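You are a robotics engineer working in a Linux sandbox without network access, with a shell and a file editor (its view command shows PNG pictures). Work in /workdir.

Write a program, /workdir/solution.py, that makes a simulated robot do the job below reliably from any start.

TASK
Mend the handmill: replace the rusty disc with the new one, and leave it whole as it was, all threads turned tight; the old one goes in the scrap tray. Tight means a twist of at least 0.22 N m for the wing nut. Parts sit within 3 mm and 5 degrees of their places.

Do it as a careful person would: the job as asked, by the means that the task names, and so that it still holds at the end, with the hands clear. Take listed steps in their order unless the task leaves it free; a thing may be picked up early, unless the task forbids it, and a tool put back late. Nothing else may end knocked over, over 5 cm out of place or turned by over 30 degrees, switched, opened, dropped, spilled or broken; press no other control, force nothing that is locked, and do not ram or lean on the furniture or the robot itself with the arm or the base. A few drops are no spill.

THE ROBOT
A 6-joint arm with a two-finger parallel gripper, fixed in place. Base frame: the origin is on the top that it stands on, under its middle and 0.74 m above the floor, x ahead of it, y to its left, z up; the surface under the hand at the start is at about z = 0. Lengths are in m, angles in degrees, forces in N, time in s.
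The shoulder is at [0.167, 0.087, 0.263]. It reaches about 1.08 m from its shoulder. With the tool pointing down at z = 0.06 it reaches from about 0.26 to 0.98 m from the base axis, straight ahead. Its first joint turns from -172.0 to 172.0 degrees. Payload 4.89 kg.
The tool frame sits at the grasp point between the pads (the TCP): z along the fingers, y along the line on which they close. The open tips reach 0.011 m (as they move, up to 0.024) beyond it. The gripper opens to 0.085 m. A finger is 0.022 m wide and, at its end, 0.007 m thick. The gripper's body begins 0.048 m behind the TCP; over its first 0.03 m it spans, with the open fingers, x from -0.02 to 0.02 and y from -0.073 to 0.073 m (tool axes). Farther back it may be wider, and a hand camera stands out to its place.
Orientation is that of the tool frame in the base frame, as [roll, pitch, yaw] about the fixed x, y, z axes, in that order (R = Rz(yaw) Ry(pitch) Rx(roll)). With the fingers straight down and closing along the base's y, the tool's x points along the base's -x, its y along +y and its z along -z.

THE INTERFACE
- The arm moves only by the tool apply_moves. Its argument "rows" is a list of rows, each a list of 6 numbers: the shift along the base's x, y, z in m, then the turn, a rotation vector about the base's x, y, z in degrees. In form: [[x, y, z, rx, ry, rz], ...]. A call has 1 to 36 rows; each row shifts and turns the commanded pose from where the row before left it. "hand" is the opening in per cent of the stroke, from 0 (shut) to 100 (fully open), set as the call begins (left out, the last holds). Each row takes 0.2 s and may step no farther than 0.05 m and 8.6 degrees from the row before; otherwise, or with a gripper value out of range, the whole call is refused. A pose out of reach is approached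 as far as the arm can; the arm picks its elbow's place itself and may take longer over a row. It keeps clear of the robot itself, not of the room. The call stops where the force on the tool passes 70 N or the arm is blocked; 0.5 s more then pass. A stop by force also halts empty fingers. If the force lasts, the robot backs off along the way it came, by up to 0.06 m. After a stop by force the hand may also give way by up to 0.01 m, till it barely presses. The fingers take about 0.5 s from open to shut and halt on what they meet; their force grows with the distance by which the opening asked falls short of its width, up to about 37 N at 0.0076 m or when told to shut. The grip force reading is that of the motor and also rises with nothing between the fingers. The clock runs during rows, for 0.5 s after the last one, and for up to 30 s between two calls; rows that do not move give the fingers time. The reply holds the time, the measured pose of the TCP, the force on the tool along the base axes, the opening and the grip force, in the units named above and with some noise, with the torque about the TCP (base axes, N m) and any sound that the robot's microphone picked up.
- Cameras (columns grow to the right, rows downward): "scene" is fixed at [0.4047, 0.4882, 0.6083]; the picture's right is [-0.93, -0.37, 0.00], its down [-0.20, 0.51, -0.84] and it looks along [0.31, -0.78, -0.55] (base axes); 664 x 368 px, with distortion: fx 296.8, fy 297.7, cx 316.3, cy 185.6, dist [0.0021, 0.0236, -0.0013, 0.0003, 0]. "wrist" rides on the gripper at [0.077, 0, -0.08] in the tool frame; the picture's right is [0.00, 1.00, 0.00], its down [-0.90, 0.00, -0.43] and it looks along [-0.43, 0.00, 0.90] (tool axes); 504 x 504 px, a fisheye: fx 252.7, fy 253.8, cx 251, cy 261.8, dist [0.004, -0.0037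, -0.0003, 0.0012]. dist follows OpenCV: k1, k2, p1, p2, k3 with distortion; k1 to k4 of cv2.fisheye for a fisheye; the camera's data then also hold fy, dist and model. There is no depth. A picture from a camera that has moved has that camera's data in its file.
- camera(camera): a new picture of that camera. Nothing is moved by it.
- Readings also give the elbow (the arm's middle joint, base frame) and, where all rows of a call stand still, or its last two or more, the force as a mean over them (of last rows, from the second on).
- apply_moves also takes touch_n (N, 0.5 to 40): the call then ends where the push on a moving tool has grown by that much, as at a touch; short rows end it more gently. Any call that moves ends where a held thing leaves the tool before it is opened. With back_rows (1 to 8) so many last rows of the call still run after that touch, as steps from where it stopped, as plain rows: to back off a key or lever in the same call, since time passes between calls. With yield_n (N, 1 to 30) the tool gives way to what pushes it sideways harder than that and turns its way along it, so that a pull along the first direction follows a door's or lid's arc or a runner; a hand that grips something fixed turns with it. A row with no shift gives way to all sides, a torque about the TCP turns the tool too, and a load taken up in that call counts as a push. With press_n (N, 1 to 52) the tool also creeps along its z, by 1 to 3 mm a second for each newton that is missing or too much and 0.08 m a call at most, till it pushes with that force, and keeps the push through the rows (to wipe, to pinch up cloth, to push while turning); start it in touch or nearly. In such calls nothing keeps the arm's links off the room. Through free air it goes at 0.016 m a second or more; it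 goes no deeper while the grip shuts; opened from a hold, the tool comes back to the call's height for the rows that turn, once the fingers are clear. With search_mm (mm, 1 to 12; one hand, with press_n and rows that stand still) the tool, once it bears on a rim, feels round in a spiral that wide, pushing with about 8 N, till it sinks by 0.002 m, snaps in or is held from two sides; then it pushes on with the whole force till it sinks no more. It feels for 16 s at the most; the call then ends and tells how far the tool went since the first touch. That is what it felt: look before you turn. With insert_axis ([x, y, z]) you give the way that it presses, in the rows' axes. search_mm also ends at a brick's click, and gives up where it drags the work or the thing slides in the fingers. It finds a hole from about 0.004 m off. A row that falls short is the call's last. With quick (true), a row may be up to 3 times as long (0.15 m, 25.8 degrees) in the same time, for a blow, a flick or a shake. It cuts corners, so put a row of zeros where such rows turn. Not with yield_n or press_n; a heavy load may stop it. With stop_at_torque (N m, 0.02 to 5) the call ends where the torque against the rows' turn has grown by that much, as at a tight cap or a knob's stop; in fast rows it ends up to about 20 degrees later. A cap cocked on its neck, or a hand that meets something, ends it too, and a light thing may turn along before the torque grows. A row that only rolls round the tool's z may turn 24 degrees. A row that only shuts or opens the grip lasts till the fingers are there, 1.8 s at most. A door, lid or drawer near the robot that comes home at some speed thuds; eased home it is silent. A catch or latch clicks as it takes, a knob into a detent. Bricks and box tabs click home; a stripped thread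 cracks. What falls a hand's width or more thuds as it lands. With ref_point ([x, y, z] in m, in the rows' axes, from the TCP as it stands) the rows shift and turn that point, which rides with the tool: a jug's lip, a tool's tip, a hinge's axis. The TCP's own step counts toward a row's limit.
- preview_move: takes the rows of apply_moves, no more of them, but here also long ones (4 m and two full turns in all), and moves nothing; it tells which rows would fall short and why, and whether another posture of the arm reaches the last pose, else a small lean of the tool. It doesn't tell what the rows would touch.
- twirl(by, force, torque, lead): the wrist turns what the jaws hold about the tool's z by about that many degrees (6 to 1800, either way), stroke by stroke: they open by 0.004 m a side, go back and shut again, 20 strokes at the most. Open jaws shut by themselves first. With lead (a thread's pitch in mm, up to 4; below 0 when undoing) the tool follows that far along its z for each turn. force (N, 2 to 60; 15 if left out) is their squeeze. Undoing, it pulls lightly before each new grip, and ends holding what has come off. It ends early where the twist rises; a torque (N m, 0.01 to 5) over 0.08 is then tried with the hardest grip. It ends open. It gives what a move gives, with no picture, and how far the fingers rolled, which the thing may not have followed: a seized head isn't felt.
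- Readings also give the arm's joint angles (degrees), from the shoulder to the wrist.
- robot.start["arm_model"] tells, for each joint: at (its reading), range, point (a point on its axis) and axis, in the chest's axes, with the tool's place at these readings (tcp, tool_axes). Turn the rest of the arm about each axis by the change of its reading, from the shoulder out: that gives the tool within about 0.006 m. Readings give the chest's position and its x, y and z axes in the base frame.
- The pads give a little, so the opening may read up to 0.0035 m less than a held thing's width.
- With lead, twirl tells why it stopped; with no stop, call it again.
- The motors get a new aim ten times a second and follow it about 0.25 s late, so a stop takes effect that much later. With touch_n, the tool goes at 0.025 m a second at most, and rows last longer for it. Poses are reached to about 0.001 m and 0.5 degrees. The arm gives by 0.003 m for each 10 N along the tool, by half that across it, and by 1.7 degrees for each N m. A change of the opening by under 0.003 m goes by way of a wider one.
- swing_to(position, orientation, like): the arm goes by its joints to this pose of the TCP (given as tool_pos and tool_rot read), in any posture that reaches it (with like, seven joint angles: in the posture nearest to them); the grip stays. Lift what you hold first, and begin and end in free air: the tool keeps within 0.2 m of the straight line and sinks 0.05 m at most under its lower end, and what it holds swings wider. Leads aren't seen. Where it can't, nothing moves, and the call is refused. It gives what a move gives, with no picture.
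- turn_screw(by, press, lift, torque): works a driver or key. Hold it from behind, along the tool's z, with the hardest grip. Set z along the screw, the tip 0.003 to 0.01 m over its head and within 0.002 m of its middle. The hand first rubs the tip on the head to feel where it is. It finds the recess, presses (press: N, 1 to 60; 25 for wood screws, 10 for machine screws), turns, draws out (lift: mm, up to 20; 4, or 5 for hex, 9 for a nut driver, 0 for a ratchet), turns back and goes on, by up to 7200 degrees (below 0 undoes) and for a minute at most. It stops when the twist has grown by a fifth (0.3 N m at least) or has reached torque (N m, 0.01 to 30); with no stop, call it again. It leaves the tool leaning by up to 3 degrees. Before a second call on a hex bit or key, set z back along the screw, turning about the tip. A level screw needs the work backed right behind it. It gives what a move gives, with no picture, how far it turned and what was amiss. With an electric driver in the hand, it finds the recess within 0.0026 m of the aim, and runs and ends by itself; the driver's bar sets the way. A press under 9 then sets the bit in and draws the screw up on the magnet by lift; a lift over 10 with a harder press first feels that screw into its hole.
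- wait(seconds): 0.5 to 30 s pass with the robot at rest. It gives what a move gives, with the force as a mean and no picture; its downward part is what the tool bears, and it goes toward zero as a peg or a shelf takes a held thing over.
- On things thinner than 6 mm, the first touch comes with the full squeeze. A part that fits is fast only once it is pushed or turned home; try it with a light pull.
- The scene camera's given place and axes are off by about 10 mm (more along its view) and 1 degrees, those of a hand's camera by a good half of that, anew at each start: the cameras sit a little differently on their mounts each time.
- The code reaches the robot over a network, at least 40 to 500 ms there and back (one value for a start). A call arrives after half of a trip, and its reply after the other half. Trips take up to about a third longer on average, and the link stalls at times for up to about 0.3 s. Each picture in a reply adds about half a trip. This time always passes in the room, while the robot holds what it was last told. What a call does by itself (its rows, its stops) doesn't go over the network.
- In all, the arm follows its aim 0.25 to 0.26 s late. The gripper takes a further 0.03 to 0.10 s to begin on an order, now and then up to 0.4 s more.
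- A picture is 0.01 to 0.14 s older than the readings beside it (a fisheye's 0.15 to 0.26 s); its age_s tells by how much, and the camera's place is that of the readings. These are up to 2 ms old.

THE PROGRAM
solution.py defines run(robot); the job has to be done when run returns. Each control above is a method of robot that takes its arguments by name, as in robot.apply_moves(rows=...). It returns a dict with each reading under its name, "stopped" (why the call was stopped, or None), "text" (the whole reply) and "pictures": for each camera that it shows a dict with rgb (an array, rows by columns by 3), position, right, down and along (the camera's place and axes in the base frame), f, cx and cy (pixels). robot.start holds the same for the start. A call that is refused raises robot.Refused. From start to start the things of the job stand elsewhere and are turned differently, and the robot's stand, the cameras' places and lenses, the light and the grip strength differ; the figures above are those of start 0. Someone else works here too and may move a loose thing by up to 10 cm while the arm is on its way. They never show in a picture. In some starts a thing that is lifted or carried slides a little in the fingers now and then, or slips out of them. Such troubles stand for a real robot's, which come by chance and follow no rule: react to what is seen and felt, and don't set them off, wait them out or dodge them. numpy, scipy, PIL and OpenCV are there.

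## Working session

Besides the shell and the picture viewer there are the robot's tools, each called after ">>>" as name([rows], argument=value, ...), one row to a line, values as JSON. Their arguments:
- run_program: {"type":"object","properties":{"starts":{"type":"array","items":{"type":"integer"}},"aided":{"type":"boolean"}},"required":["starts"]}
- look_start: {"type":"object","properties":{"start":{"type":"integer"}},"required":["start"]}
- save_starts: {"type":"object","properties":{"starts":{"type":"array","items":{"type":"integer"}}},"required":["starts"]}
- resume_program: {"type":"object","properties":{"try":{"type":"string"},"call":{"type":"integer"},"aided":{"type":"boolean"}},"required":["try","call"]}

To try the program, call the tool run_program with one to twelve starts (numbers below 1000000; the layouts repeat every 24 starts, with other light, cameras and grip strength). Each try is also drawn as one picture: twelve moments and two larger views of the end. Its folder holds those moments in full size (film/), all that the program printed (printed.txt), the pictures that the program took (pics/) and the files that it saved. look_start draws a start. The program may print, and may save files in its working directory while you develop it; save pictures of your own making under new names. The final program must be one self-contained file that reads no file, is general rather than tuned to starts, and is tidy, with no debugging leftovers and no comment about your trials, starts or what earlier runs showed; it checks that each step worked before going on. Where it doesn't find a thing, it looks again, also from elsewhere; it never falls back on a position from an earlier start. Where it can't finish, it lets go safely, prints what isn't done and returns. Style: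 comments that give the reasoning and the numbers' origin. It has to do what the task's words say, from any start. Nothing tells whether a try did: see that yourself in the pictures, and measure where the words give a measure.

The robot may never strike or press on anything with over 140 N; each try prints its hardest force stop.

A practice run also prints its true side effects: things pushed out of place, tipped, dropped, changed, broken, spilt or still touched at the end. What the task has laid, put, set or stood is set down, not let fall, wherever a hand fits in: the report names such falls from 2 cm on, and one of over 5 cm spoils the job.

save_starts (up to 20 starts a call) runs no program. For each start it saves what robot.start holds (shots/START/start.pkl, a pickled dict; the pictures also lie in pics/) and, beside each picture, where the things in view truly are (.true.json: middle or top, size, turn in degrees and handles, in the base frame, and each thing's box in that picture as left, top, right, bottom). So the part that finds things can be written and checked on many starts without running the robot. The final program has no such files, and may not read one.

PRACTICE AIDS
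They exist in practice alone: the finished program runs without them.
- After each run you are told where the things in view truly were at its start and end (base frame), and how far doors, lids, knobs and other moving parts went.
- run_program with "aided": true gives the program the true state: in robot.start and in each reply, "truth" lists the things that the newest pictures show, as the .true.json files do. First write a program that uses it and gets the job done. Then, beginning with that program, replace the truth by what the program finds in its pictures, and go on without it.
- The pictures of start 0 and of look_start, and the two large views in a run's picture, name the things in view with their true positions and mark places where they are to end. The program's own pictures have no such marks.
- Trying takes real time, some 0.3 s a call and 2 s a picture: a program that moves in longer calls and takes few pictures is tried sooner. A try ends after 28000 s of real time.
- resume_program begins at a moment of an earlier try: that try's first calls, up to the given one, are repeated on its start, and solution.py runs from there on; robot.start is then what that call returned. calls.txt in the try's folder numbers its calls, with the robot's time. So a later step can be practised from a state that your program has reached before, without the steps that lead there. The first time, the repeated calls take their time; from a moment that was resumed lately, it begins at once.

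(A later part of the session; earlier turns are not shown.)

```bash
cd /workdir; sed -n 1,480p solution.py
```

```text
"""Mend the handmill: swap its rusty disc for the new one and screw it together again.

Lengths are in m and angles in degrees unless noted; the shapes of the parts are in mm.
"""
import itertools
from dataclasses import dataclass

import cv2
import numpy as np
from scipy import ndimage
from scipy.optimize import least_squares
from scipy.spatial import ConvexHull
from scipy.spatial.transform import Rotation as Rot


# ---------------------------------------------------------------- geometry

UP = np.array([0.0, 0.0, 1.0])


def wrap(angle, period=360.0):
    return (angle + period / 2) % period - period / 2


def turn(axis, angle):
    return Rot.from_euler(axis, angle, degrees=True).as_matrix()


def rotation(vector):
    return Rot.from_rotvec(vector, degrees=True).as_matrix()


def heading(angle):
    return turn('z', angle)[:, 0]


def bearing(vector):
    return np.degrees(np.arctan2(vector[..., 1], vector[..., 0]))


def apart(a, b):
    """Distance seen from above."""
    return np.linalg.norm(np.asarray(a)[..., :2] - np.asarray(b)[..., :2], axis=-1)


def grid(centre, half, cell, z=0.0):
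    """The points of a square plan around centre."""
    steps = np.arange(-round(half / cell), round(half / cell) + 1) * cell
    x, y = np.meshgrid(centre[0] + steps, centre[1] + steps)
    return np.dstack([x, y, np.full_like(x, z)])


class Pose:
    """A rigid placement: calling it maps points, multiplying chains placements."""

    def __init__(self, t=(0, 0, 0), R=np.eye(3)):
        self.t, self.R = np.array(t, float), np.array(R, float)
        self.yaw = bearing(self.R[:, 0])
        self.tilt = np.degrees(np.arccos(np.clip(self.R[2, 2], -1, 1)))

    def __call__(self, points):
        return np.asarray(points) @ self.R.T + self.t

    def __mul__(self, other):
        return Pose(self(other.t), self.R @ other.R)

    def inv(self):
        return Pose(-self.R.T @ self.t, self.R.T)


def level(t, yaw):
    return Pose(t, turn('z', yaw))


def spun(yaw):
    return Pose(R=turn('z', yaw))


# ---------------------------------------------------------------- the parts

BRIGHT, DULL, VAGUE = 1, 2, 3  # stands out from the wood / does not / is not to be trusted


class Solid:
    """A convex piece of a part, given by its corners in mm."""

    def __init__(self, corners, finish=BRIGHT):
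        self.corners, self.finish = np.array(corners, float) / 1000, finish
        planes = np.unique(ConvexHull(self.corners).equations.round(7), axis=0)
        self.normals, self.offsets = planes[:, :3], planes[:, 3]
        self.middle = (self.corners.min(0) + self.corners.max(0)) / 2
        self.radius = np.linalg.norm(self.corners - self.middle, axis=1).max()


def rod(rings, x=0, finish=BRIGHT, sides=20):
    """An upright turned piece; rings are (radius, z)."""
    angles = np.arange(sides) * 2 * np.pi / sides
    return Solid([(x + r * np.cos(a), r * np.sin(a), z) for r, z in rings for a in angles], finish)


def pipe(rings, z):
    """A turned piece that lies along y; rings are (radius, y)."""
    angles = np.arange(20) * np.pi / 10
    return Solid([(r * np.cos(a), y, z + r * np.sin(a)) for r, y in rings for a in angles])


def box(xs, ys, zs, finish=BRIGHT):
    return Solid(list(itertools.product(xs, ys, zs)), finish)


# Sizes are measured from close pictures. A part's origin is the middle of its foot, with x
# along the nut's wings, the yoke's bar or the mill's two studs.
WING = ((6, 1), (11, 3), (17, 9), (21, 16), (21, 19.5), (19, 23), (15.5, 24), (11, 20), (6, 10))
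NUT = [rod([(7.5, 0), (7.5, 12)]), rod([(4.3, -0.05), (4.3, 12.05)], 0, DULL),
       *(Solid([(side * x, y, z) for y in (-2.5, 2.5) for x, z in WING]) for side in (-1, 1))]
YOKE = [box((-56, 56), (-8.5, 8.5), (36, 49.5)), rod([(13, 34.5), (13, 51)]),
        rod([(4, 51), (4, 62)]), box((-3.5, 3.5), (-14, 14), (60, 75)),
        *(rod([(11, 0), (11, 50)], x) for x in (-64, 64)),
        *(rod([(4.6, -0.05), (4.6, 50.05)], x, DULL) for x in (-64, 64))]
BODY = [rod([(49, 74), (49, 86)], sides=40), box((-78, 78), (-13.5, 13.5), (66, 76)),
        box((-36, 36), (108, 116), (16, 82)), pipe([(14, 0), (14, 80)], 47),
        pipe([(14, 80), (18, 108)], 47), pipe([(17, -45), (22, -76)], 47),
        *(rod([(4, 76), (4, 142)], x) for x in (-64, 64))]
PLATE, HUB = [(45, 0), (45, 4.5), (16, 9)], [(16, 5), (16, 26)]
DISC = [rod(PLATE, sides=40), rod(HUB, 0, VAGUE)]
DULL_DISC = [rod(PLATE, 0, DULL, 40), rod(HUB, 0, DULL)]
PLINTH = [box((-100, 100), (-110, 130), (0, 20))]
TRAY = [box((-85, 85), (-75, 75), (0, 24))]
BOARD = [box((-130, 130), (-150, 150), (0, 10))]

DISC_SEAT, YOKE_SEAT = Pose((0, 0, 0.086)), Pose((0, 0, 0.078))  # in the mill's frame
NUT_SEATS = [Pose((-0.064, 0, 0.128)), Pose((0.064, 0, 0.128))]
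WHOLE_MILL = [(BODY, Pose()), (DULL_DISC, DISC_SEAT), (YOKE, YOKE_SEAT),
              *((NUT, seat) for seat in NUT_SEATS)]


def trace(eye, rays, scene):
    """Cast rays into a list of (solids, pose): the depth, item and finish that each meets."""
    shape, rays = rays.shape[:-1], rays.reshape(-1, 3)
    depth, owner = np.full(len(rays), np.inf), np.full(len(rays), -1)
    look = np.zeros(len(rays), int)
    for item, (solids, pose) in enumerate(scene):
        origin, d = pose.inv()(eye), rays @ pose.R
        for solid in solids:
            c = solid.middle - origin
            near = np.flatnonzero(c @ c - (d @ c) ** 2 < solid.radius ** 2)
            slope = d[near] @ solid.normals.T + 1e-12
            t = -(solid.normals @ origin + solid.offsets) / slope
            front = np.where(slope < 0, t, -np.inf)
            enter, leave = front.max(1), np.where(slope > 0, t, np.inf).min(1)
            hit = (enter > 0) & (enter < leave) & (enter < depth[near])
            i, face = near[hit], front[hit].argmax(1)
            depth[i], owner[i], look[i] = enter[hit], item, solid.finish
            if solid.finish == BRIGHT:  # steel that mirrors the table takes on its colour
                bounce = rays[i, 2] - 2 * slope[hit, face] * (solid.normals[face] @ pose.R[2])
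                look[i[bounce < -0.55]] = DULL
    return depth.reshape(shape), owner.reshape(shape), look.reshape(shape)


def relief(scene, centre, half, cell, side=1):
    """Heights and finishes of a scene on a square plan, as seen from 9 m above, or from below."""
    rays = grid((0, 0), half, cell, -9.0 * side)
    rays /= np.linalg.norm(rays, axis=2, keepdims=True)
    depth, _, look = trace(np.r_[centre[:2], 9 * side], rays, scene)
    return side * (9 - depth), look


# ---------------------------------------------------------------- pictures

def sample(image, px):
    px = px.astype(np.float32)
    return cv2.remap(image, px[..., 0], px[..., 1], cv2.INTER_LINEAR)


def ramp(value, none, full):
    return np.clip((value - none) / (full - none), 0, 1).astype(np.float32)


def hues(rgb):
    """How warm and how ruddy colours are.

    In white light the first is near 0.1 on steel, 0.63 on the table and over 0.45 on other wood and
    rust. The second is about -0.04 on the table, 0.03 on the board, 0.1 on rust and 0.4 on the tray.
    """
    r, g, b = np.moveaxis(np.log(rgb + 4), -1, 0)  # the 4 keeps the grain from colouring what is dark
    return r - b, (r + b) / 2 - g


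def balanced(rgb):
    """A picture without its colour cast, which the table gives away: it is the yellowest big thing."""
    lit = rgb[::3, ::3].reshape(-1, 3)
    warm, ruddy = hues(lit[lit[:, 1] > 0.3 * np.percentile(lit[:, 1], 90)])
    yellow = warm / 2 - ruddy
    wood = yellow >= np.percentile(yellow, 88)
    for _ in range(3):
        wood = (abs(warm - np.median(warm[wood])) < 0.18) & (abs(ruddy - np.median(ruddy[wood])) < 0.05)
    cast, tinge = np.median(warm[wood]) - 0.63, np.percentile(ruddy[wood], 30) + 0.045
    return rgb * np.exp([-cast / 2, tinge, cast / 2]).astype('f4')


class View:
    """A picture with its camera and the colour maps that tell the things apart."""

    def __init__(self, picture, fix=np.zeros(6)):
        self.picture = picture
        self.focal = np.array([picture['f'], picture.get('fy', picture['f'])])
        self.centre = np.array([picture['cx'], picture['cy']])
        self.fisheye = picture.get('model') == 'fisheye'
        self.radial = np.array(picture['dist'][:4 if self.fisheye else 2])
        self.hand = []
        self.mount(fix)
        rgb = balanced(cv2.GaussianBlur(picture['rgb'].astype('f4'), (0, 0), 0.6))
        r, g, b = np.moveaxis(rgb + 4, 2, 0)
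        self.light = np.log((r + g + b) / 3)
        self.tint = np.dstack([r - 1.08 * b, b])  # first layer: zero on steel, however bright
        self.warm, self.ruddy = hues(rgb)
        y, x = np.indices(r.shape)
        self.seen = np.ones(r.shape, np.float32)
        self.clear = self.seen
        if self.fisheye:  # the image circle; the fingers stand in its lower two fifths
            self.seen = (np.hypot(x - self.centre[0], y - self.centre[1]) < 255).astype('f4')
            self.clear = self.seen * (y < self.centre[1] + 45)

    def mount(self, fix):
        """Place the camera, with a shift and turn of its own axes as the correction."""
        axes = np.column_stack([self.picture[key] for key in ('right', 'down', 'along')])
        axes = Rot.from_matrix(axes).as_matrix()
        self.eye = self.picture['position'] + axes @ fix[:3]
        self.axes = axes @ Rot.from_rotvec(fix[3:]).as_matrix()

    def stretch(self, t):
        return 1 + t * t * np.polyval(self.radial[::-1], t * t)

    def project(self, points):
        q = (np.asarray(points) - self.eye) @ self.axes
        r = np.hypot(q[..., 0], q[..., 1]) + 1e-12
        t = np.minimum(np.arctan2(r, q[..., 2]), 1.3)
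        t = t if self.fisheye else np.tan(t)
        return q[..., :2] * (t * self.stretch(t) / r)[..., None] * self.focal + self.centre

    def rays(self, px):
        m = (np.asarray(px, float) - self.centre) / self.focal
        t = r = np.linalg.norm(m, axis=-1, keepdims=True) + 1e-12
        for _ in range(4):
            t = r / self.stretch(t)
        t = t if self.fisheye else np.arctan(t)
        return np.concatenate([m * np.sin(t) / r, np.cos(t)], -1) @ self.axes.T

    def on_table(self, px):
        d = self.rays(px)
        return self.eye - d * self.eye[2] / np.minimum(d[..., 2:], -1e-3)


def steel(view):
    return ramp(view.warm, 0.46, 0.18)


def red(view):
    """The tray's gloss pales its colour but leaves this ratio near 0.4; that of rust is near 0.17."""
    return ramp(view.ruddy / np.clip(view.warm, 0.5, 0.85), 0.26, 0.33)


def rust(view):
    return ramp(view.ruddy, 0.01, 0.08) * ramp(view.warm, 0.25, 0.4) * (1 - red(view))


def table_wood(view):
    return ramp(view.ruddy, 0.012, -0.012) * ramp(view.warm, 0.3, 0.4)


def board_wood(view):
    return ramp(view.ruddy, -0.012, 0.012) * ramp(view.warm, 0.25, 0.35) * (1 - red(view))


def plan(views, colour, points):
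    """A colour map at these points: 0.5 where all views show it, -0.5 where none does."""
    total, weight = 0, 0
    for view in views:
        px = view.project(points)
        total = total + sample((colour(view) - 0.5) * view.clear, px)
        weight = weight + sample(view.clear, px)
    return total / np.maximum(weight, 1)


def likeness(views, colour, scene, centre, half, cell, yaws):
    """How well a level thing would match at each yaw and each cell of a square, up to 1.

    The thing's top view is cut into layers, and each is compared with the pictures as they
    fall on a plane at that height: the colour should be on the thing and not just beside it.
    """
    size = max(apart(pose(s.corners), (0, 0)).max() for solids, pose in scene for s in solids)
    height, look = relief(scene, (0, 0), size + 5 * cell, cell)
    inside = (look == BRIGHT) | (look == VAGUE)
    distance, nearest = ndimage.distance_transform_edt(~inside, return_indices=True)
    beside = (distance > 1) & (distance <= 4.5)
    weights = (inside / inside.sum() - beside / beside.sum()).astype(np.float32)
    layers = np.round(height[tuple(nearest)] / (3 * cell)) * 3 * cell
    margin = len(weights) // 2
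    scores = 0
    for z in np.unique(layers[weights != 0]):
        shown = plan(views, colour, grid(centre, (round(half / cell) + margin) * cell, cell, centre[2] + z))
        spins = (cv2.getRotationMatrix2D((margin, margin), -float(yaw), 1) for yaw in yaws)
        stencils = (cv2.warpAffine(weights * (layers == z), spin, weights.shape) for spin in spins)
        scores = scores + np.array([cv2.matchTemplate(shown, s, cv2.TM_CCORR) for s in stencils])
    return scores


def spot(views, cues, centre, half, cell, yaws=(0,), count=1, spacing=0.05):
    """The best few places for a thing as (score, pose); its cues are (colour, scene) pairs."""
    scores = np.mean([likeness(views, *cue, centre, half, cell, yaws) for cue in cues], axis=0)
    points, found = grid(centre, half, cell, centre[2]), []
    for _ in range(count):
        k, y, x = np.unravel_index(scores.argmax(), scores.shape)
        found.append((float(scores[k, y, x]), level(points[y, x], yaws[k])))
        scores[:, apart(points, points[y, x]) < spacing] = -1
    return found


def likeliest(finds):
    return max(finds, key=lambda find: find[0])


def outline(view, scene, own):
    """Points on the borders where the first items of a scene show steel, and the way out of it."""
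    corners = view.project(np.vstack([pose(s.corners) for solids, pose in scene[:own] for s in solids]))
    low, high = np.maximum(corners.min(0) - 8, 0), np.minimum(corners.max(0) + 8, view.seen.shape[::-1])
    if (high - low).min() < 8:
        return np.zeros((0, 3)), np.zeros((0, 2))
    step = max(0.5, np.sqrt(np.prod(high - low)) / 220)
    px = np.dstack(np.meshgrid(np.arange(low[0], high[0], step), np.arange(low[1], high[1], step)))
    depth, owner, look = trace(view.eye, view.rays(px), scene)
    mine = ((look == BRIGHT) & (owner < own)).astype(np.float32)
    vague = (look == VAGUE) | ((look == BRIGHT) & (owner >= own)) | (sample(view.seen, px) < 1)
    vague = ndimage.maximum_filter(vague, 2 * int(2.5 / step) + 1)
    gy, gx = np.gradient(cv2.GaussianBlur(mine, (0, 0), 1.5))
    edge = (mine > ndimage.binary_erosion(mine, border_value=1)) & ~vague & (np.hypot(gx, gy) > 0.15)
    out = -np.c_[gx[edge], gy[edge]]
    out /= np.linalg.norm(out, axis=1, keepdims=True)
    border = px[edge] + out * step / 2 * np.abs(out).max(1, keepdims=True)
    return view.eye + view.rays(border) * depth[edge][:, None], out


def edges(view, px, out, reach):
    """How many pixels along out the picture turns from steel to wood, and whether it does."""
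    s = np.arange(-reach - 2, reach + 2.01, 0.5)
    tint, blue = np.moveaxis(sample(view.tint, px[:, None] + s[None, :, None] * out[:, None]), 2, 0)
    rise, s = tint[:, 4:] - tint[:, :-4], s[3:-3]
    a, b, c = rise[:, :-2], rise[:, 1:-1], rise[:, 2:]
    peaks = (b >= a) & (b > c) & (b > 0.11 * blue[:, 6:])
    best = (peaks * b * np.exp(-0.5 * (s / reach) ** 2)).argmax(1)
    a, b, c, found = (m[np.arange(len(px)), best] for m in (a, b, c, peaks))
    return s[best] + 0.5 * np.clip(0.5 * (a - c) / np.minimum(a - 2 * b + c, -1e-6), -1, 1), found


def fit(views, parts, start, play, others=(), axes=np.eye(3), reaches=(8, 4, 2.5, 2)):
    """Move parts, a list of (solids, pose), as one till their outline meets that in the views.

    play is how far they may be from start: mm along and degrees about the given axes.
    others hide them or stand behind them. Returns the share of outline that fits, and the pose.
    """
    play = np.array(play) * np.repeat([0.001, np.pi / 180], 3)

    def moved(x):
        step = x[:6] * play
        return Pose(start.t + axes @ step[:3], Rot.from_rotvec(axes @ step[3:]).as_matrix() @ start.R)

    def across(x):  # the last unknown is the tenths of a pixel by which blur swells the steel
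        pose = moved(x)
        return np.concatenate([(v.project(pose(p)) * out).sum(1) for v, p, out in marks]) + 0.1 * x[6]

    x = np.zeros(7)
    for reach in reaches:
        pose, marks = moved(x), []
        for view in views:
            scene = [(solids, pose * place) for solids, place in parts] + list(others) + view.hand
            points, out = outline(view, scene, len(parts))
            if len(points):
                marks.append((view, pose.inv()(points), out))
        if not marks:
            return 0.0, pose
        for width in (reach, max(2, reach / 2)):
            found = [edges(v, v.project(moved(x)(p)), out, width) for v, p, out in marks]
            offset, ok = map(np.concatenate, zip(*found))
            aim = across(x) - 0.1 * x[6] + offset
            for _ in range(4):  # Gauss-Newton; some ten neighbouring points tell as much as one
                miss = across(x) - aim
                slope = np.column_stack([(across(x + d * 1e-3) - aim - miss) * 1e3 for d in np.eye(7)])
                weighted = slope.T * (0.1 * ok / (1 + (4 * miss / width) ** 2))
                x = x - np.linalg.solve(weighted @ slope + np.eye(7), weighted @ miss + x)
    return float(np.mean(ok & (abs(across(x) - aim) < 1.2))), moved(x)


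def along_ribs(views, pose):
    """Turn a disc's pose onto its eight ribs; every other one is square to its hole."""
    angle, r = np.meshgrid(np.radians(np.arange(0, 360, 0.5)), np.arange(23, 40))
    points = pose(np.dstack([r * np.cos(angle), r * np.sin(angle), 12.5 - 0.155 * r]) / 1000)
    lines = 0
    for view in views:
        light = sample(view.light, view.project(points))
        lines = lines + abs(light - ndimage.median_filter(light, (1, 41), mode='wrap')).mean(0)
    lines = ndimage.gaussian_filter1d(lines.reshape(8, -1).sum(0), 4, mode='wrap')
    return pose * spun(wrap(lines.argmax() / 2, 45))


def grain_matches(views, centre, reach):
    """Pixels at which two views show the same grain of the table, away from the mill at centre."""
    cell, half = 0.0012, 12
    points, margin = grid(centre, 0.36, cell), half + reach
    usable = np.pad(apart(points, centre)[margin:-margin, margin:-margin] > 0.16, margin)
    maps = []
    for view in views:
        px = view.project(points)
        light = sample(view.light, px)
        grain = cv2.GaussianBlur(light, (0, 0), 0.6) - cv2.GaussianBlur(light, (0, 0), 4)
        shown = ndimage.minimum_filter(sample(view.clear, px), 2 * half + 1) > 0.99
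        maps.append((np.clip(grain, -0.06, 0.06), shown & usable))
    matches = []
    for i, j in itertools.combinations(range(len(views)), 2):
        (first, first_shown), (second, second_shown) = maps[i], maps[j]
        corners = cv2.goodFeaturesToTrack(first, 250, 0.01, 14, blockSize=15,
                                          mask=(first_shown & second_shown).astype(np.uint8))
        pairs = []
        for x, y in () if corners is None else corners[:, 0].astype(int):
            scores = cv2.matchTemplate(second[y - margin:y + margin + 1, x - margin:x + margin + 1],
                                       first[y - half:y + half + 1, x - half:x + half + 1],
                                       cv2.TM_CCOEFF_NORMED)
            _, top, _, (u, v) = cv2.minMaxLoc(scores)
            if top < 0.7 or not (0 < u < 2 * reach and 0 < v < 2 * reach):
                continue
            n = scores[v - 1:v + 2, u - 1:u + 2]
            skew = (n[0, 2] + n[2, 0] - n[2, 2] - n[0, 0]) / 4
            bend = [[2 * top - n[1, 2] - n[1, 0], skew], [skew, 2 * top - n[2, 1] - n[0, 1]]]
            if np.linalg.eigvalsh(bend)[0] > 0.02:  # a peak, not a ridge along the grain
                peak = np.linalg.solve(bend, [n[1, 2] - n[1, 0], n[2, 1] - n[0, 1]]) / 2 + (u, v)
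                pairs.append((points[y, x], points[y, x] + np.r_[(peak - reach) * cell, 0]))
        if pairs:
            here, there = np.swapaxes(pairs, 0, 1)
            matches.append((views[i], views[i].project(here), views[j], views[j].project(there)))
    return matches


def calibrate(views, centre):
    """Find how the wrist camera really sits, by making the table agree between the views.

    Returns the correction for View.mount and the number of matches that bear it out.
    """
    def misses(fix):
        for view in views:
            view.mount(fix)
        return np.vstack([b.project(a.on_table(here)) - there for a, here, b, there in matches]).ravel()

    fix = np.zeros(6)
    for reach, scales in ((24, (3, 1, 0.4)), (4, (0.3,))):
        matches = grain_matches(views, centre, reach)
        if not matches:
            return fix, 0
        for scale in scales:
            fix = least_squares(misses, fix, loss='cauchy', f_scale=scale, x_scale=0.01).x
        agree = np.sum(np.linalg.norm(misses(fix).reshape(-1, 2), axis=1) < 0.8)
    return fix, int(agree)


# In the tool's frame: the gripper's body, the camera and, whichever way it is turned, the wrist.
PALM = [box((-23, 23), (-76, 76), (-130, -45)), box((-42, 112), (-40, 40), (-130, -58)),
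        rod([(45, -130), (110, -200), (110, -300)], sides=8)]


def fingers(gap):
    """The room that the fingers take in the tool's frame, with a little to spare."""
    inner, tip = gap * 500 - 0.5, fingertips(gap) * 1000 + 1
    pad = (-12, 12), np.array([inner, inner + 11]), (-25, tip)
    link = (-16, 16), np.array([inner + 4, inner + 24]), (-50, tip - 24)
    return [box(xs, side * ys, zs, VAGUE) for xs, ys, zs in (pad, link) for side in (-1, 1)]


def fingertips(gap):
    """How far the fingers reach beyond the tool point: 24 mm shut, 22 half open, 11 open."""
    return 0.024 - 0.013 * (max(gap, 0) / 0.085) ** 2.7
```

```bash
cd /workdir; sed -n 480,960p solution.py
```

```text
# ---------------------------------------------------------------- the arm

class Stuck(Exception):
    """The job cannot go on."""


class Slipped(Exception):
    """The held part has left the fingers."""


STILL = [0.0] * 6
DOWN = np.diag([1.0, -1.0, -1.0])
STROKE = 0.085         # of the gripper
UPPER_ARM, FOREARM = 0.425, 0.392  # these and the wrist's offsets are from the arm's model
WRIST_OFFSET = 0.1333  # the wrist runs this far beside the plane of the first joint
ROLL_LIMIT = 170       # the last joint ends at 175
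SWING_LIMIT = -101     # some 5 degrees farther to the right the arm meets the robot's body
GIVE = 0.00015         # m for each N across the tool
CRUISE = 0.25          # at this height a held yoke clears the mill


def pointing_down(point, yaw):
    """The tool with its fingers straight down and its camera on the side of yaw."""
    return Pose(point, turn('z', yaw) @ DOWN)


def raised(pose, dz):
    return Pose(pose.t + dz * UP, pose.R)


def at_least(pose, z):
    return raised(pose, max(0, z - pose.t[2]))


def row(a, b):
    return np.r_[b.t - a.t, Rot.from_matrix(b.R @ a.R.T).as_rotvec(degrees=True)]


def roll_rows(angle, step=23):
    """Rows that roll the downward tool clockwise, which is the way to tighten."""
    count = int(abs(angle) / step) + 1
    return [[0, 0, 0, 0, 0, -angle / count]] * count


def opening(gap):
    return float(np.clip(100 * gap / STROKE, 0, 100))


class Arm:
    """Moves are planned from the commanded pose, aim: each call lands some 0.5 mm off it, at random."""

    def __init__(self, robot):
        self.robot = robot
        self.axis = np.array(robot.start['arm_model']['point'][0][:2])
        self.width = None  # of what the fingers hold
        self.wary = 0.0    # added room for the elbow, once it has met something
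        self.keep_to(grid(self.axis, 0.8, 0.005))
        self.read(robot.start)
        self.aim = self.tool

    def read(self, reply):
        self.tool = Pose(reply['tool_pos'], turn('xyz', reply['tool_rot']))
        self.gap = reply['finger_gap']
        self.force = np.array(reply.get('mean force', reply['force']))
        self.twist = reply['wrist_torque'][2]
        self.leant = 'leant on' in reply.get('text', '')

    def outward(self, point):
        return heading(bearing(point[:2] - self.axis))

    def swing(self, point):
        """The first joint's angle with the tool straight over a point."""
        beside = np.arcsin(WRIST_OFFSET / np.maximum(apart(point, self.axis), WRIST_OFFSET))
        return bearing(point[..., :2] - self.axis) - np.degrees(beside)

    def roll(self, pose):
        """The last joint's angle at a pose of the tool."""
        return wrap(self.swing(pose.t) + 180 - pose.yaw)

    def wrist(self, pose):
        """The middle of the wrist at a pose of the tool, and the height at which the forearm ends."""
        middle = pose((0, 0, -0.242))
        lean = np.arctan2(pose.R[:, 2] @ heading(self.swing(middle)), -pose.R[2, 2])
        return middle, middle[2] - 0.1 * np.sin(lean)

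    def rolled(self, point, roll):
        return pointing_down(point, self.swing(point) + 180 - roll)

    def keep_to(self, points):
        """Have the hand swing only over these points, as far as they are in easy reach."""
        self.room = points[(apart(points, self.axis) < 0.8) & (self.swing(points) > SWING_LIMIT)][:, :2]

    def wide(self, pose, more=0.0):
        """The nearest upright pose at which hand and elbow have room to swing.

        The nearer and higher the tool, the farther back the elbow stands. Swung to the right it is
        over the table; otherwise it is behind the foot, where a wall or a pier may be, and has to
        stay nearly over the shoulder.
        """
        back = np.interp(bearing(self.room - self.axis), (-15, 5), (0.11, 0.03))
        drop = np.sqrt(UPPER_ARM ** 2 - back ** 2) - pose.t[2] + 0.021  # from the elbow to the wrist
        ahead = np.sqrt(np.maximum(FOREARM ** 2 - drop ** 2, 0)) - back + 0.1
        least = np.maximum(np.hypot(ahead, WRIST_OFFSET), 0.3) + self.wary + more
        cost = apart(self.room, pose.t) + 10 * np.maximum(least - apart(self.room, self.axis), 0)
        point = pose.t if cost.min() < 0.004 else np.r_[self.room[cost.argmin()], pose.t[2]]
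        return self.rolled(point, self.roll(pose))

    def between(self, a, b, step, angle):
        """Poses after a and up to b that go round the base and never wind the wrist past its end."""
        spin = self.swing(b.t) - self.swing(a.t) - self.roll(b) + self.roll(a)
        ends = np.array([[apart(p.t, self.axis), bearing(self.outward(p.t)), p.t[2], yaw,
                          *Rot.from_matrix(pointing_down(p.t, p.yaw).R.T @ p.R).as_rotvec(degrees=True)]
                         for p, yaw in ((a, a.yaw), (b, a.yaw + spin))])
        change = ends[1] - ends[0]
        length = np.linalg.norm(change[:3] * [1, np.radians(ends[:, 0].max()), 1])
        count = int(np.ceil(max(length / step, (abs(spin) + np.linalg.norm(change[4:])) / angle) - 1e-6))
        return [pointing_down(np.r_[self.axis, z] + r * heading(side), yaw) * Pose(R=rotation(lean))
                for r, side, z, yaw, *lean in np.linspace(*ends, count + 1)[1:]]

    def path(self, way, step=0.04, angle=8.0):
        """The rows that lead through some poses."""
        poses = [pose for a, b in zip([self.aim, *way], way) for pose in self.between(a, b, step, angle)]
        return [row(a, b) for a, b in zip([self.aim, *poses], poses)]

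    def route(self, goal, clear):
        """Waypoints up, across and down, or None if out of reach; clear gives a point's safe height."""
        ends, ways = [self.aim, goal], []
        if apart(self.aim.t, goal.t) < 0.15 and abs(self.roll(goal) - self.roll(self.aim)) < 50:
            height = max(clear(p.t) for p in ends)
            ways.append([at_least(p, height) for p in ends] + [goal])
        low = [at_least(p, clear(p.t)) for p in ends]
        for more in (0, 0.04):
            a, b = (self.wide(at_least(p, CRUISE), more) for p in ends)
            across = [self.wide(p, more) for p in self.between(a, b, 0.2, 120)]
            ways.append([low[0], a, *across, low[1], goal])
        for way in ways:
            rows = np.array(self.path(way, 0.12, 25) + [STILL])
            if 'would fall short' not in self.robot.preview_move(rows=rows.tolist()):
                return way
        return None

    def do(self, rows, **options):
        """Run rows. Returns why they were stopped, if they were."""
        for first in range(0, len(rows), 36):
            batch = np.array(rows[first:first + 36], float)
            reply = self.robot.apply_moves(rows=batch.tolist(), **options)
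            self.read(reply)
            for step in batch:
                self.aim = Pose(self.aim.t + step[:3], rotation(step[3:]) @ self.aim.R)
            miss = abs(row(self.aim, self.tool))
            if reply['stopped'] or 'press_n' in options or miss[:3].max() > 0.008 or miss[3:].max() > 3:
                self.aim = self.tool
            if self.width and self.gap < self.width - 0.004:
                self.width = None
                raise Slipped
            if reply['stopped']:
                return reply['stopped']
        return None

    def travel(self, goal, clear, tries=3, **options):
        """Go to a pose; tells whether the arm got there."""
        for _ in range(tries):
            way = self.route(goal, clear)
            if way is None:
                break
            step = 0.025 if self.width else 0.04  # what slips out of a slow hand is apt to land upright
            stopped = self.do(self.path(way, step) + [STILL], **options)
            if self.leant or stopped and 'held thing' not in stopped:  # never push on
                if self.tool.tilt < 160:  # a leaning hand brings the forearm low
                    self.shift(0.08 * UP, touch_n=15)
                    break
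                self.wary += 0.03
                if self.wary > 0.1 or self.shift(0.03 * self.outward(self.tool.t), 0.01, touch_n=15):
                    raise Stuck('something is in the way of the arm')
            elif not stopped and np.linalg.norm(self.tool.t - goal.t) < 0.008:
                self.aim = Pose(0.75 * self.aim.t + 0.25 * self.tool.t, self.aim.R)  # errors don't pile up
                return True
        return False

    def shift(self, vector, step=0.02, still=0, **options):
        count = int(np.linalg.norm(vector) / step) + 1
        return self.do([[*(np.array(vector) / count), 0, 0, 0]] * count + [STILL] * still, **options)

    def feel_down(self, distance, force=3, step=0.004):
        """Go down till the tool touches; tells whether it did."""
        start = self.aim
        touched = bool(self.shift(-distance * UP, step, touch_n=force))
        if touched:
            self.aim = raised(start, self.tool.t[2] - start.t[2])
        return touched

    def weigh(self):
        self.do([STILL] * 3)
        return self.force

    def open(self, gap, rows=()):
        self.width = None
        self.do([STILL] * (3 if len(rows) else 1) + list(rows), hand=opening(gap))

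    def grip(self, width):
        """Close on something of a known width, with the full squeeze; tells whether it is there."""
        self.do([STILL] * 3, hand=opening(width - 0.012))
        if self.gap > width + 0.003:  # the fingers may be slow to start
            self.do([STILL] * 2)
        self.width = width if abs(self.gap - width) < 0.003 else None
        return bool(self.width)


# ---------------------------------------------------------------- the job

TRIES = 6
PITCH = 0.00125   # M8
NUT_FREE = 0.136  # height of a nut's foot where its thread begins, 6.4 turns over its seat
TIGHT = 0.5       # N m: the 0.22 asked for, with ample room for the noise of the reading
FORK = 0.022      # at this gap the nut's hub is free and the fingers' edges bear on its wings,
FORK_LAG = 37     # which then trail the tool by so many degrees;
FORK_LEAD = 15    # the fingers are put in so far round toward that
HOME = 0.004      # a part in the hand that rests less high over its seat than this is in
NUT_REACH = 0.24  # nearer to the base axis the hand cannot roll freely over a nut
LEANS = (-30, 60)  # how far the hand can lean at the table, with its camera below and above
MILL_CUES = [(steel, WHOLE_MILL), (rust, [(DISC, DISC_SEAT)])]
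TRAY_CUES = [(red, [(TRAY, Pose())])]


@dataclass(eq=False)
class Part:
    """A loose part: how it looks, how it is held and where it was last seen."""
    name: str
    solids: list
    colour: callable
    height: float
    widths: tuple        # between the fingers as they close along its x, which is usual, and its y
    hold: float          # of the tool point over its foot: the tips just clear what is below
    perch: float         # the height at which it would lodge if it fell on the mill
    period: int = 180    # the turn after which it looks the same
    cell: float = 0.002  # of the plan on which it is looked for
    rests: tuple = (Pose(),)  # the ways in which it can lie, the best first
    handle: float = 0.0  # the height of its wings or knob
    seat: Pose = None    # its pose in the mill's frame, while it is on the mill
    pose: Pose = None    # its pose in the room otherwise
    leads: tuple = ()    # more places to look, after it has slipped

    @property
    def width(self):
        return self.widths[0]

    def spot(self, views, rest, centre, half, count):
        """Guesses at its pose, with their scores; a wide search is coarser."""
        yaws = range(0, 180, 6) if self.period == 180 else (0,)
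        cell = self.cell * (0.8 + 1.6 * half)
        found = spot(views, [(self.colour, [(self.solids, rest)])], centre, half, cell, yaws, count)
        return [(score, pose * rest) for score, pose in found if score > 0.3]

    def grip(self, yaw=0, lean=0):
        """A tool pose, in the part's frame, in which it can be held; a leaning one reaches nearer."""
        upright = pointing_down((self.hold + 0.0025 * (lean != 0)) * UP, 90 + yaw)
        return upright * Pose((0, 0, 0.015)) * Pose(R=turn('y', lean)) * Pose((0, 0, -0.015))

    def grips(self, pose):
        """The tool poses in which it can be gripped as it lies, each with the width to expect."""
        if pose.tilt < 45:
            return {pose * self.grip(yaw, lean): self.widths[yaw // 90 % 2]
                    for yaw in range(0, 360, min(self.period, 90)) for lean in (0, -15, 15)}
        # Toppled, its handle lies just over the table, where only a corner of the pads gets at it.
        return {pointing_down(pose(self.handle * UP), pose.yaw + side) * Pose(R=turn('y', lean))
                * Pose((0.007 * np.sign(lean), 0, 0.004 - fingertips(self.width))): self.width
                for side in (-90, 90) for lean in (0, *LEANS)}

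    def rest(self, held):
        """The best way to set it down out of a grip, given how far the hand can lean."""
        def strain(rest):
            up = (rest.R @ held.R.T)[2]
            return max(abs(np.degrees(np.arctan2(up[0], -up[2])) - np.mean(LEANS)), np.ptp(LEANS) / 2 + 8)

        return min(self.rests, key=strain)


def wing_nut(seat):
    sides = [Pose((0, 0.012 * side, 0.0075), turn('x', 90 * side)) for side in (-1, 1)]
    upside_down = Pose((0, 0, 0.024), turn('x', 180))
    return Part('wing nut', NUT, steel, height=0.024, widths=(0.042, 0.015), hold=0.0255, perch=NUT_FREE,
                cell=0.0012, rests=(Pose(), *sides, upside_down), handle=0.018, seat=seat)


def yoke(seat):
    sides = [Pose((0, 0.039 * side, 0.011), turn('x', 87 * side)) for side in (-1, 1)]
    return Part('yoke', YOKE, steel, height=0.078, widths=(0.008, 0.028), hold=0.085, perch=0.078,
                rests=(Pose(), *sides), handle=0.067, seat=seat)


def disc(name, colour, seat):
    return Part(name, DISC, colour, height=0.026, widths=(0.032, 0.032), hold=0.034, perch=0.093,
                period=45, seat=seat)


class Job:
    def __init__(self, robot):
        self.robot, self.arm = robot, Arm(robot)
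        self.fix = np.zeros(6)
        self.mill = self.tray = None
        self.nuts, self.yoke = [wing_nut(seat) for seat in NUT_SEATS], yoke(YOKE_SEAT)
        self.old, self.new = disc('rusty disc', rust, DISC_SEAT), disc('new disc', steel, None)
        self.parts = [self.new, self.old, self.yoke, *self.nuts]
        self.in_work = None
        self.held = Pose()        # the held part's pose in the tool's frame
        self.drawn = np.zeros(3)  # how far the mill was drawn from its place

    # ---- getting about

    def clear(self, point):
        """The tool's safe height: over the mill's 0.152, else over the parked yoke's 0.088."""
        hang = max(0.025, np.linalg.norm(self.held.t) if self.arm.width else 0)
        way = [point, self.arm.wide(Pose(np.r_[point[:2], CRUISE])).t]
        return hang + (0.1 if self.mill and apart(way, self.mill.t).min() > 0.21 else 0.17)

    def go(self, pose, **options):
        if not self.arm.travel(pose, self.clear, **options):
            raise Stuck('the arm cannot get to where it has to go')

    def room_at(self, points):
        """How far some points are from the nearest thing that stands tall."""
        cells = (np.atleast_2d(points)[:, 1::-1] - self.map[0, 0, 1::-1]) / 0.005
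        return ndimage.map_coordinates(self.clearance, cells.T, order=1)

    def awkward(self, pose):
        """A cost for a tool pose: too near something tall or the wrist's end, leaning, far to roll."""
        hand = pose([(0.11, 0, -0.08), (0, -0.075, -0.06), (0, 0.075, -0.06), (-0.05, 0, -0.08)])
        cost = np.maximum(0.05 - self.room_at(hand), 0).sum()
        if pose.tilt < 160:  # the wrist stands out, and the forearm must still pass over the mill
            wrist, forearm = self.arm.wrist(pose)
            cost += max(0.1 - self.room_at(wrist)[0], 0) + 4 * max(0.26 - forearm, 0)
        cost += np.maximum(0.13 - apart(hand, self.mill.t), 0)[hand[:, 2] < 0.17].sum()
        cost += max(0.19 - apart(hand[0], self.arm.axis), 0) + 0.005 * (180 - pose.tilt)
        roll = self.arm.roll(pose)
        return cost + (abs(roll) > ROLL_LIMIT) + 2e-5 * abs(roll - self.arm.roll(self.arm.aim))

    def crowding(self, part, centre):
        """A cost for tool poses and gaps near centre: how deep the hand would stand in other things."""
        tops = relief(self.surroundings(part) + [(PLINTH, self.mill)], centre, 0.32, 0.004)[0]

        def cost(pose, gap):
            depth = (tops - relief([(PALM + fingers(gap + 0.018), pose)], centre, 0.32, 0.004, -1)[0]).max()
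            return 1 + 10 * depth if depth > 0 else 0

        return cost

    def best(self, poses, extra=lambda pose: 0):
        """The least awkward of some tool poses that the arm can reach."""
        for pose in sorted(poses, key=lambda pose: self.awkward(pose) + extra(pose)):
            if abs(self.arm.roll(pose)) < ROLL_LIMIT + 3 and self.arm.route(pose, self.clear):
                return pose
        raise Stuck('a place is out of reach')

    # ---- looking

    def picture(self):
        view = View(self.robot.camera(camera='wrist')['pictures']['wrist'], self.fix)
        view.hand = [(fingers(self.arm.gap), self.arm.tool)]
        return view

    def lookout(self, pose):
        return self.arm.wide(at_least(pose, self.clear(pose.t)))

    def look_from(self, pose):
        self.arm.travel(self.lookout(pose), self.clear, 1)  # a picture from short of there is of use too
        return self.picture()

    def look_round(self, centre, height, rolls=(-130, -45, 45, 130)):
        """Pictures to all sides from over a place."""
        point = self.arm.wide(Pose(np.r_[centre[:2], height])).t
        rolls = sorted(rolls, reverse=bool(self.arm.roll(self.arm.aim) > 0))
        return [self.look_from(self.arm.rolled(point, roll)) for roll in rolls]

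    def look_at(self, target, height, sides=(-0.04, 0.04)):
        """Pictures from either side of a target, with the camera as nearly over it as may be."""
        def cost(pose):
            return self.awkward(pose) + max(abs(pose.inv()(target)[0] - 0.065) - 0.025, 0)

        above = [self.arm.rolled(np.r_[target[:2], height], roll) for roll in range(-150, 151, 30)]
        options = [[self.lookout(pose * Pose((-0.06, side, 0))) for side in sides] for pose in above]
        poses = min(options, key=lambda poses: max(map(cost, poses)))
        poses.sort(key=lambda pose: apart(pose.t, self.arm.aim.t))
        return [self.look_from(pose) for pose in poses]

    def assembly(self, without=None):
        """The mill with what is on it now, in its own frame."""
        return [(BODY, Pose())] + [(DULL_DISC if part is self.old else part.solids, part.seat)
                                   for part in self.parts if part.seat and part is not without]

    def lying_about(self, but):
        return [part for part in self.parts if part.pose and not part.seat and part is not but]

    def surroundings(self, part):
        """What may hide a part or stand behind it."""
        loose = [(other.solids, other.pose) for other in self.lying_about(part) if other is not self.old]
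        return loose + [(solids, self.mill * seat) for solids, seat in self.assembly(part)]

    def find_mill(self):
        """The mill is steel around a patch of rust. Any one picture may show it, to about 3 cm."""
        views = [View(picture) for picture in self.robot.start['pictures'].values()]
        for centre in (self.arm.tool.t, (0.42, 0), (0.35, 0.25), (0.35, -0.25), None):
            score, pose = likeliest(spot([view], MILL_CUES, (0.35, 0, 0), 0.6, 0.006, range(0, 360, 10))[0]
                                    for view in views)
            if score > 0.32:  # the mill scores about 0.5, anything else in the room about 0.2
                return pose
            if centre is not None:
                views = self.look_round(centre, 0.36)
        raise Stuck('the mill is nowhere to be seen')

    def survey(self):
        """Calibrate the wrist camera and find the mill, the new disc, the tray and free places."""
        self.arm.open(STROKE)
        centre = self.find_mill().t
        views = self.look_round(centre, 0.33)
        self.mill = spot(views, MILL_CUES, centre, 0.15, 0.004, range(0, 360, 6))[0][1]
        # Views from other places and heights pin down what rolling alone leaves open.
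        for x, height, rolls in ((0.12, 0.3, (-100, 100)), (-0.2, 0.27, (-120, 0, 120))):
            views += self.look_round(self.mill((x, -0.03, 0)), height, rolls)
        self.fix, support = calibrate(views, self.mill.t)
        if support < 60:
            raise Stuck('the table shows too little grain to calibrate the camera')
        self.tray = spot(views, TRAY_CUES, self.mill.t, 0.6, 0.005, range(0, 180, 10))[0][1]
        self.map_table(views)
        self.new.pose = spot(views, [(steel, [(DISC, Pose())])], self.mill.t + 0.005 * UP, 0.6, 0.004)[0][1]

    def map_table(self, views):
        """Map the level places, on the parts board and the bare table, and what stands tall."""
        self.map = grid(self.mill.t, 0.7, 0.005)
        bare = ndimage.binary_closing(plan(views, table_wood, self.map) > 0.1, iterations=3)
        score, board = spot(views, [(board_wood, [(BOARD, Pose())])], self.mill((-0.4, 0, 0)),
                            0.3, 0.006, range(0, 180, 4))[0]
        on_board = (abs(board.inv()(self.map)[..., :2]) < (0.125, 0.145)).all(2) & (score > 0.55)
        self.floor = 0.01 * on_board
        self.flat = 0.005 * np.maximum(*map(ndimage.distance_transform_edt, (bare & ~on_board, on_board)))
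        # All that is not known to be table, such as walls and the leaflet, counts as tall.
        known = bare | on_board
        for centre, radius in ((self.mill.t, 0.15), (self.tray.t, 0.115), (self.arm.axis, 0.27)):
            known |= apart(self.map, centre) < radius
        known = ndimage.binary_fill_holes(ndimage.binary_closing(known, iterations=8))
        self.clearance = 0.005 * ndimage.distance_transform_edt(known)
        self.arm.keep_to(self.map[self.clearance > 0.13])  # the camera stands out by 0.11

    def locate_mill(self):
        """The mill stands loose, so it is measured again before each piece of work on it."""
        parts, play = self.assembly(), (5, 5, 0, 0, 0, 3)
        for height in (0.22, 0.26, 0.3):
            views = self.look_at(self.mill.t + 0.1 * UP, height)
            share, pose = fit(views, parts, self.mill, play)
            if share < 0.5:
                yaws = self.mill.yaw + np.arange(-45, 46, 3)
                guess = spot(views, [(steel, parts)], self.mill.t, 0.13, 0.003, yaws)[0][1]
                share, pose = likeliest([(share, pose), fit(views, parts, guess, play)])
            if share > 0.35:  # a false match has under 0.2
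                moved, self.mill = apart(pose.t, self.mill.t), pose
                if moved < 0.03:
                    return views
        raise Stuck('the mill cannot be made out')

    def locate_tray(self):
        for height in (CRUISE, 0.3, None):
            views = self.look_at(self.tray.t, height, (0,)) if height else self.look_round(self.mill.t, 0.36)
            score, pose = spot(views, TRAY_CUES, self.tray.t, 0.2, 0.003, range(0, 180, 5))[0]
            if score > 0.5:
                moved, self.tray = apart(pose.t, self.tray.t), pose
                if moved < 0.04:
                    return
        raise Stuck('the scrap tray cannot be found')

    def make_out(self, part, views, guess):
        """Refine a guess at a part. Rust shows no sharp outline, so it is matched by area."""
        if part is self.old:
            return likeliest(spot(views, [(rust, [(DISC, Pose())])], guess.t + dz * UP, 0.012, 0.001)[0]
                             for dz in (-0.005, 0, 0.005, 0.01, 0.015))
        model, others = [(part.solids, Pose())], self.surroundings(part)
        lean = 8 if part is self.new or guess.tilt > 45 else 2
        share, pose = fit(views, model, guess, (4, 4, 6, lean, lean, 6), others)
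        flat = Pose(pose.t, turn('z', pose.yaw - guess.yaw) @ guess.R)
        if np.linalg.norm(row(flat, pose)[3:]) < 5:  # within the error of the fit, so it lies flat
            share, pose = fit(views, model, flat, (2, 2, 3, 0, 0, 3), others, reaches=(3, 2))
        return share, along_ribs(views, pose) if part is self.new else pose
```

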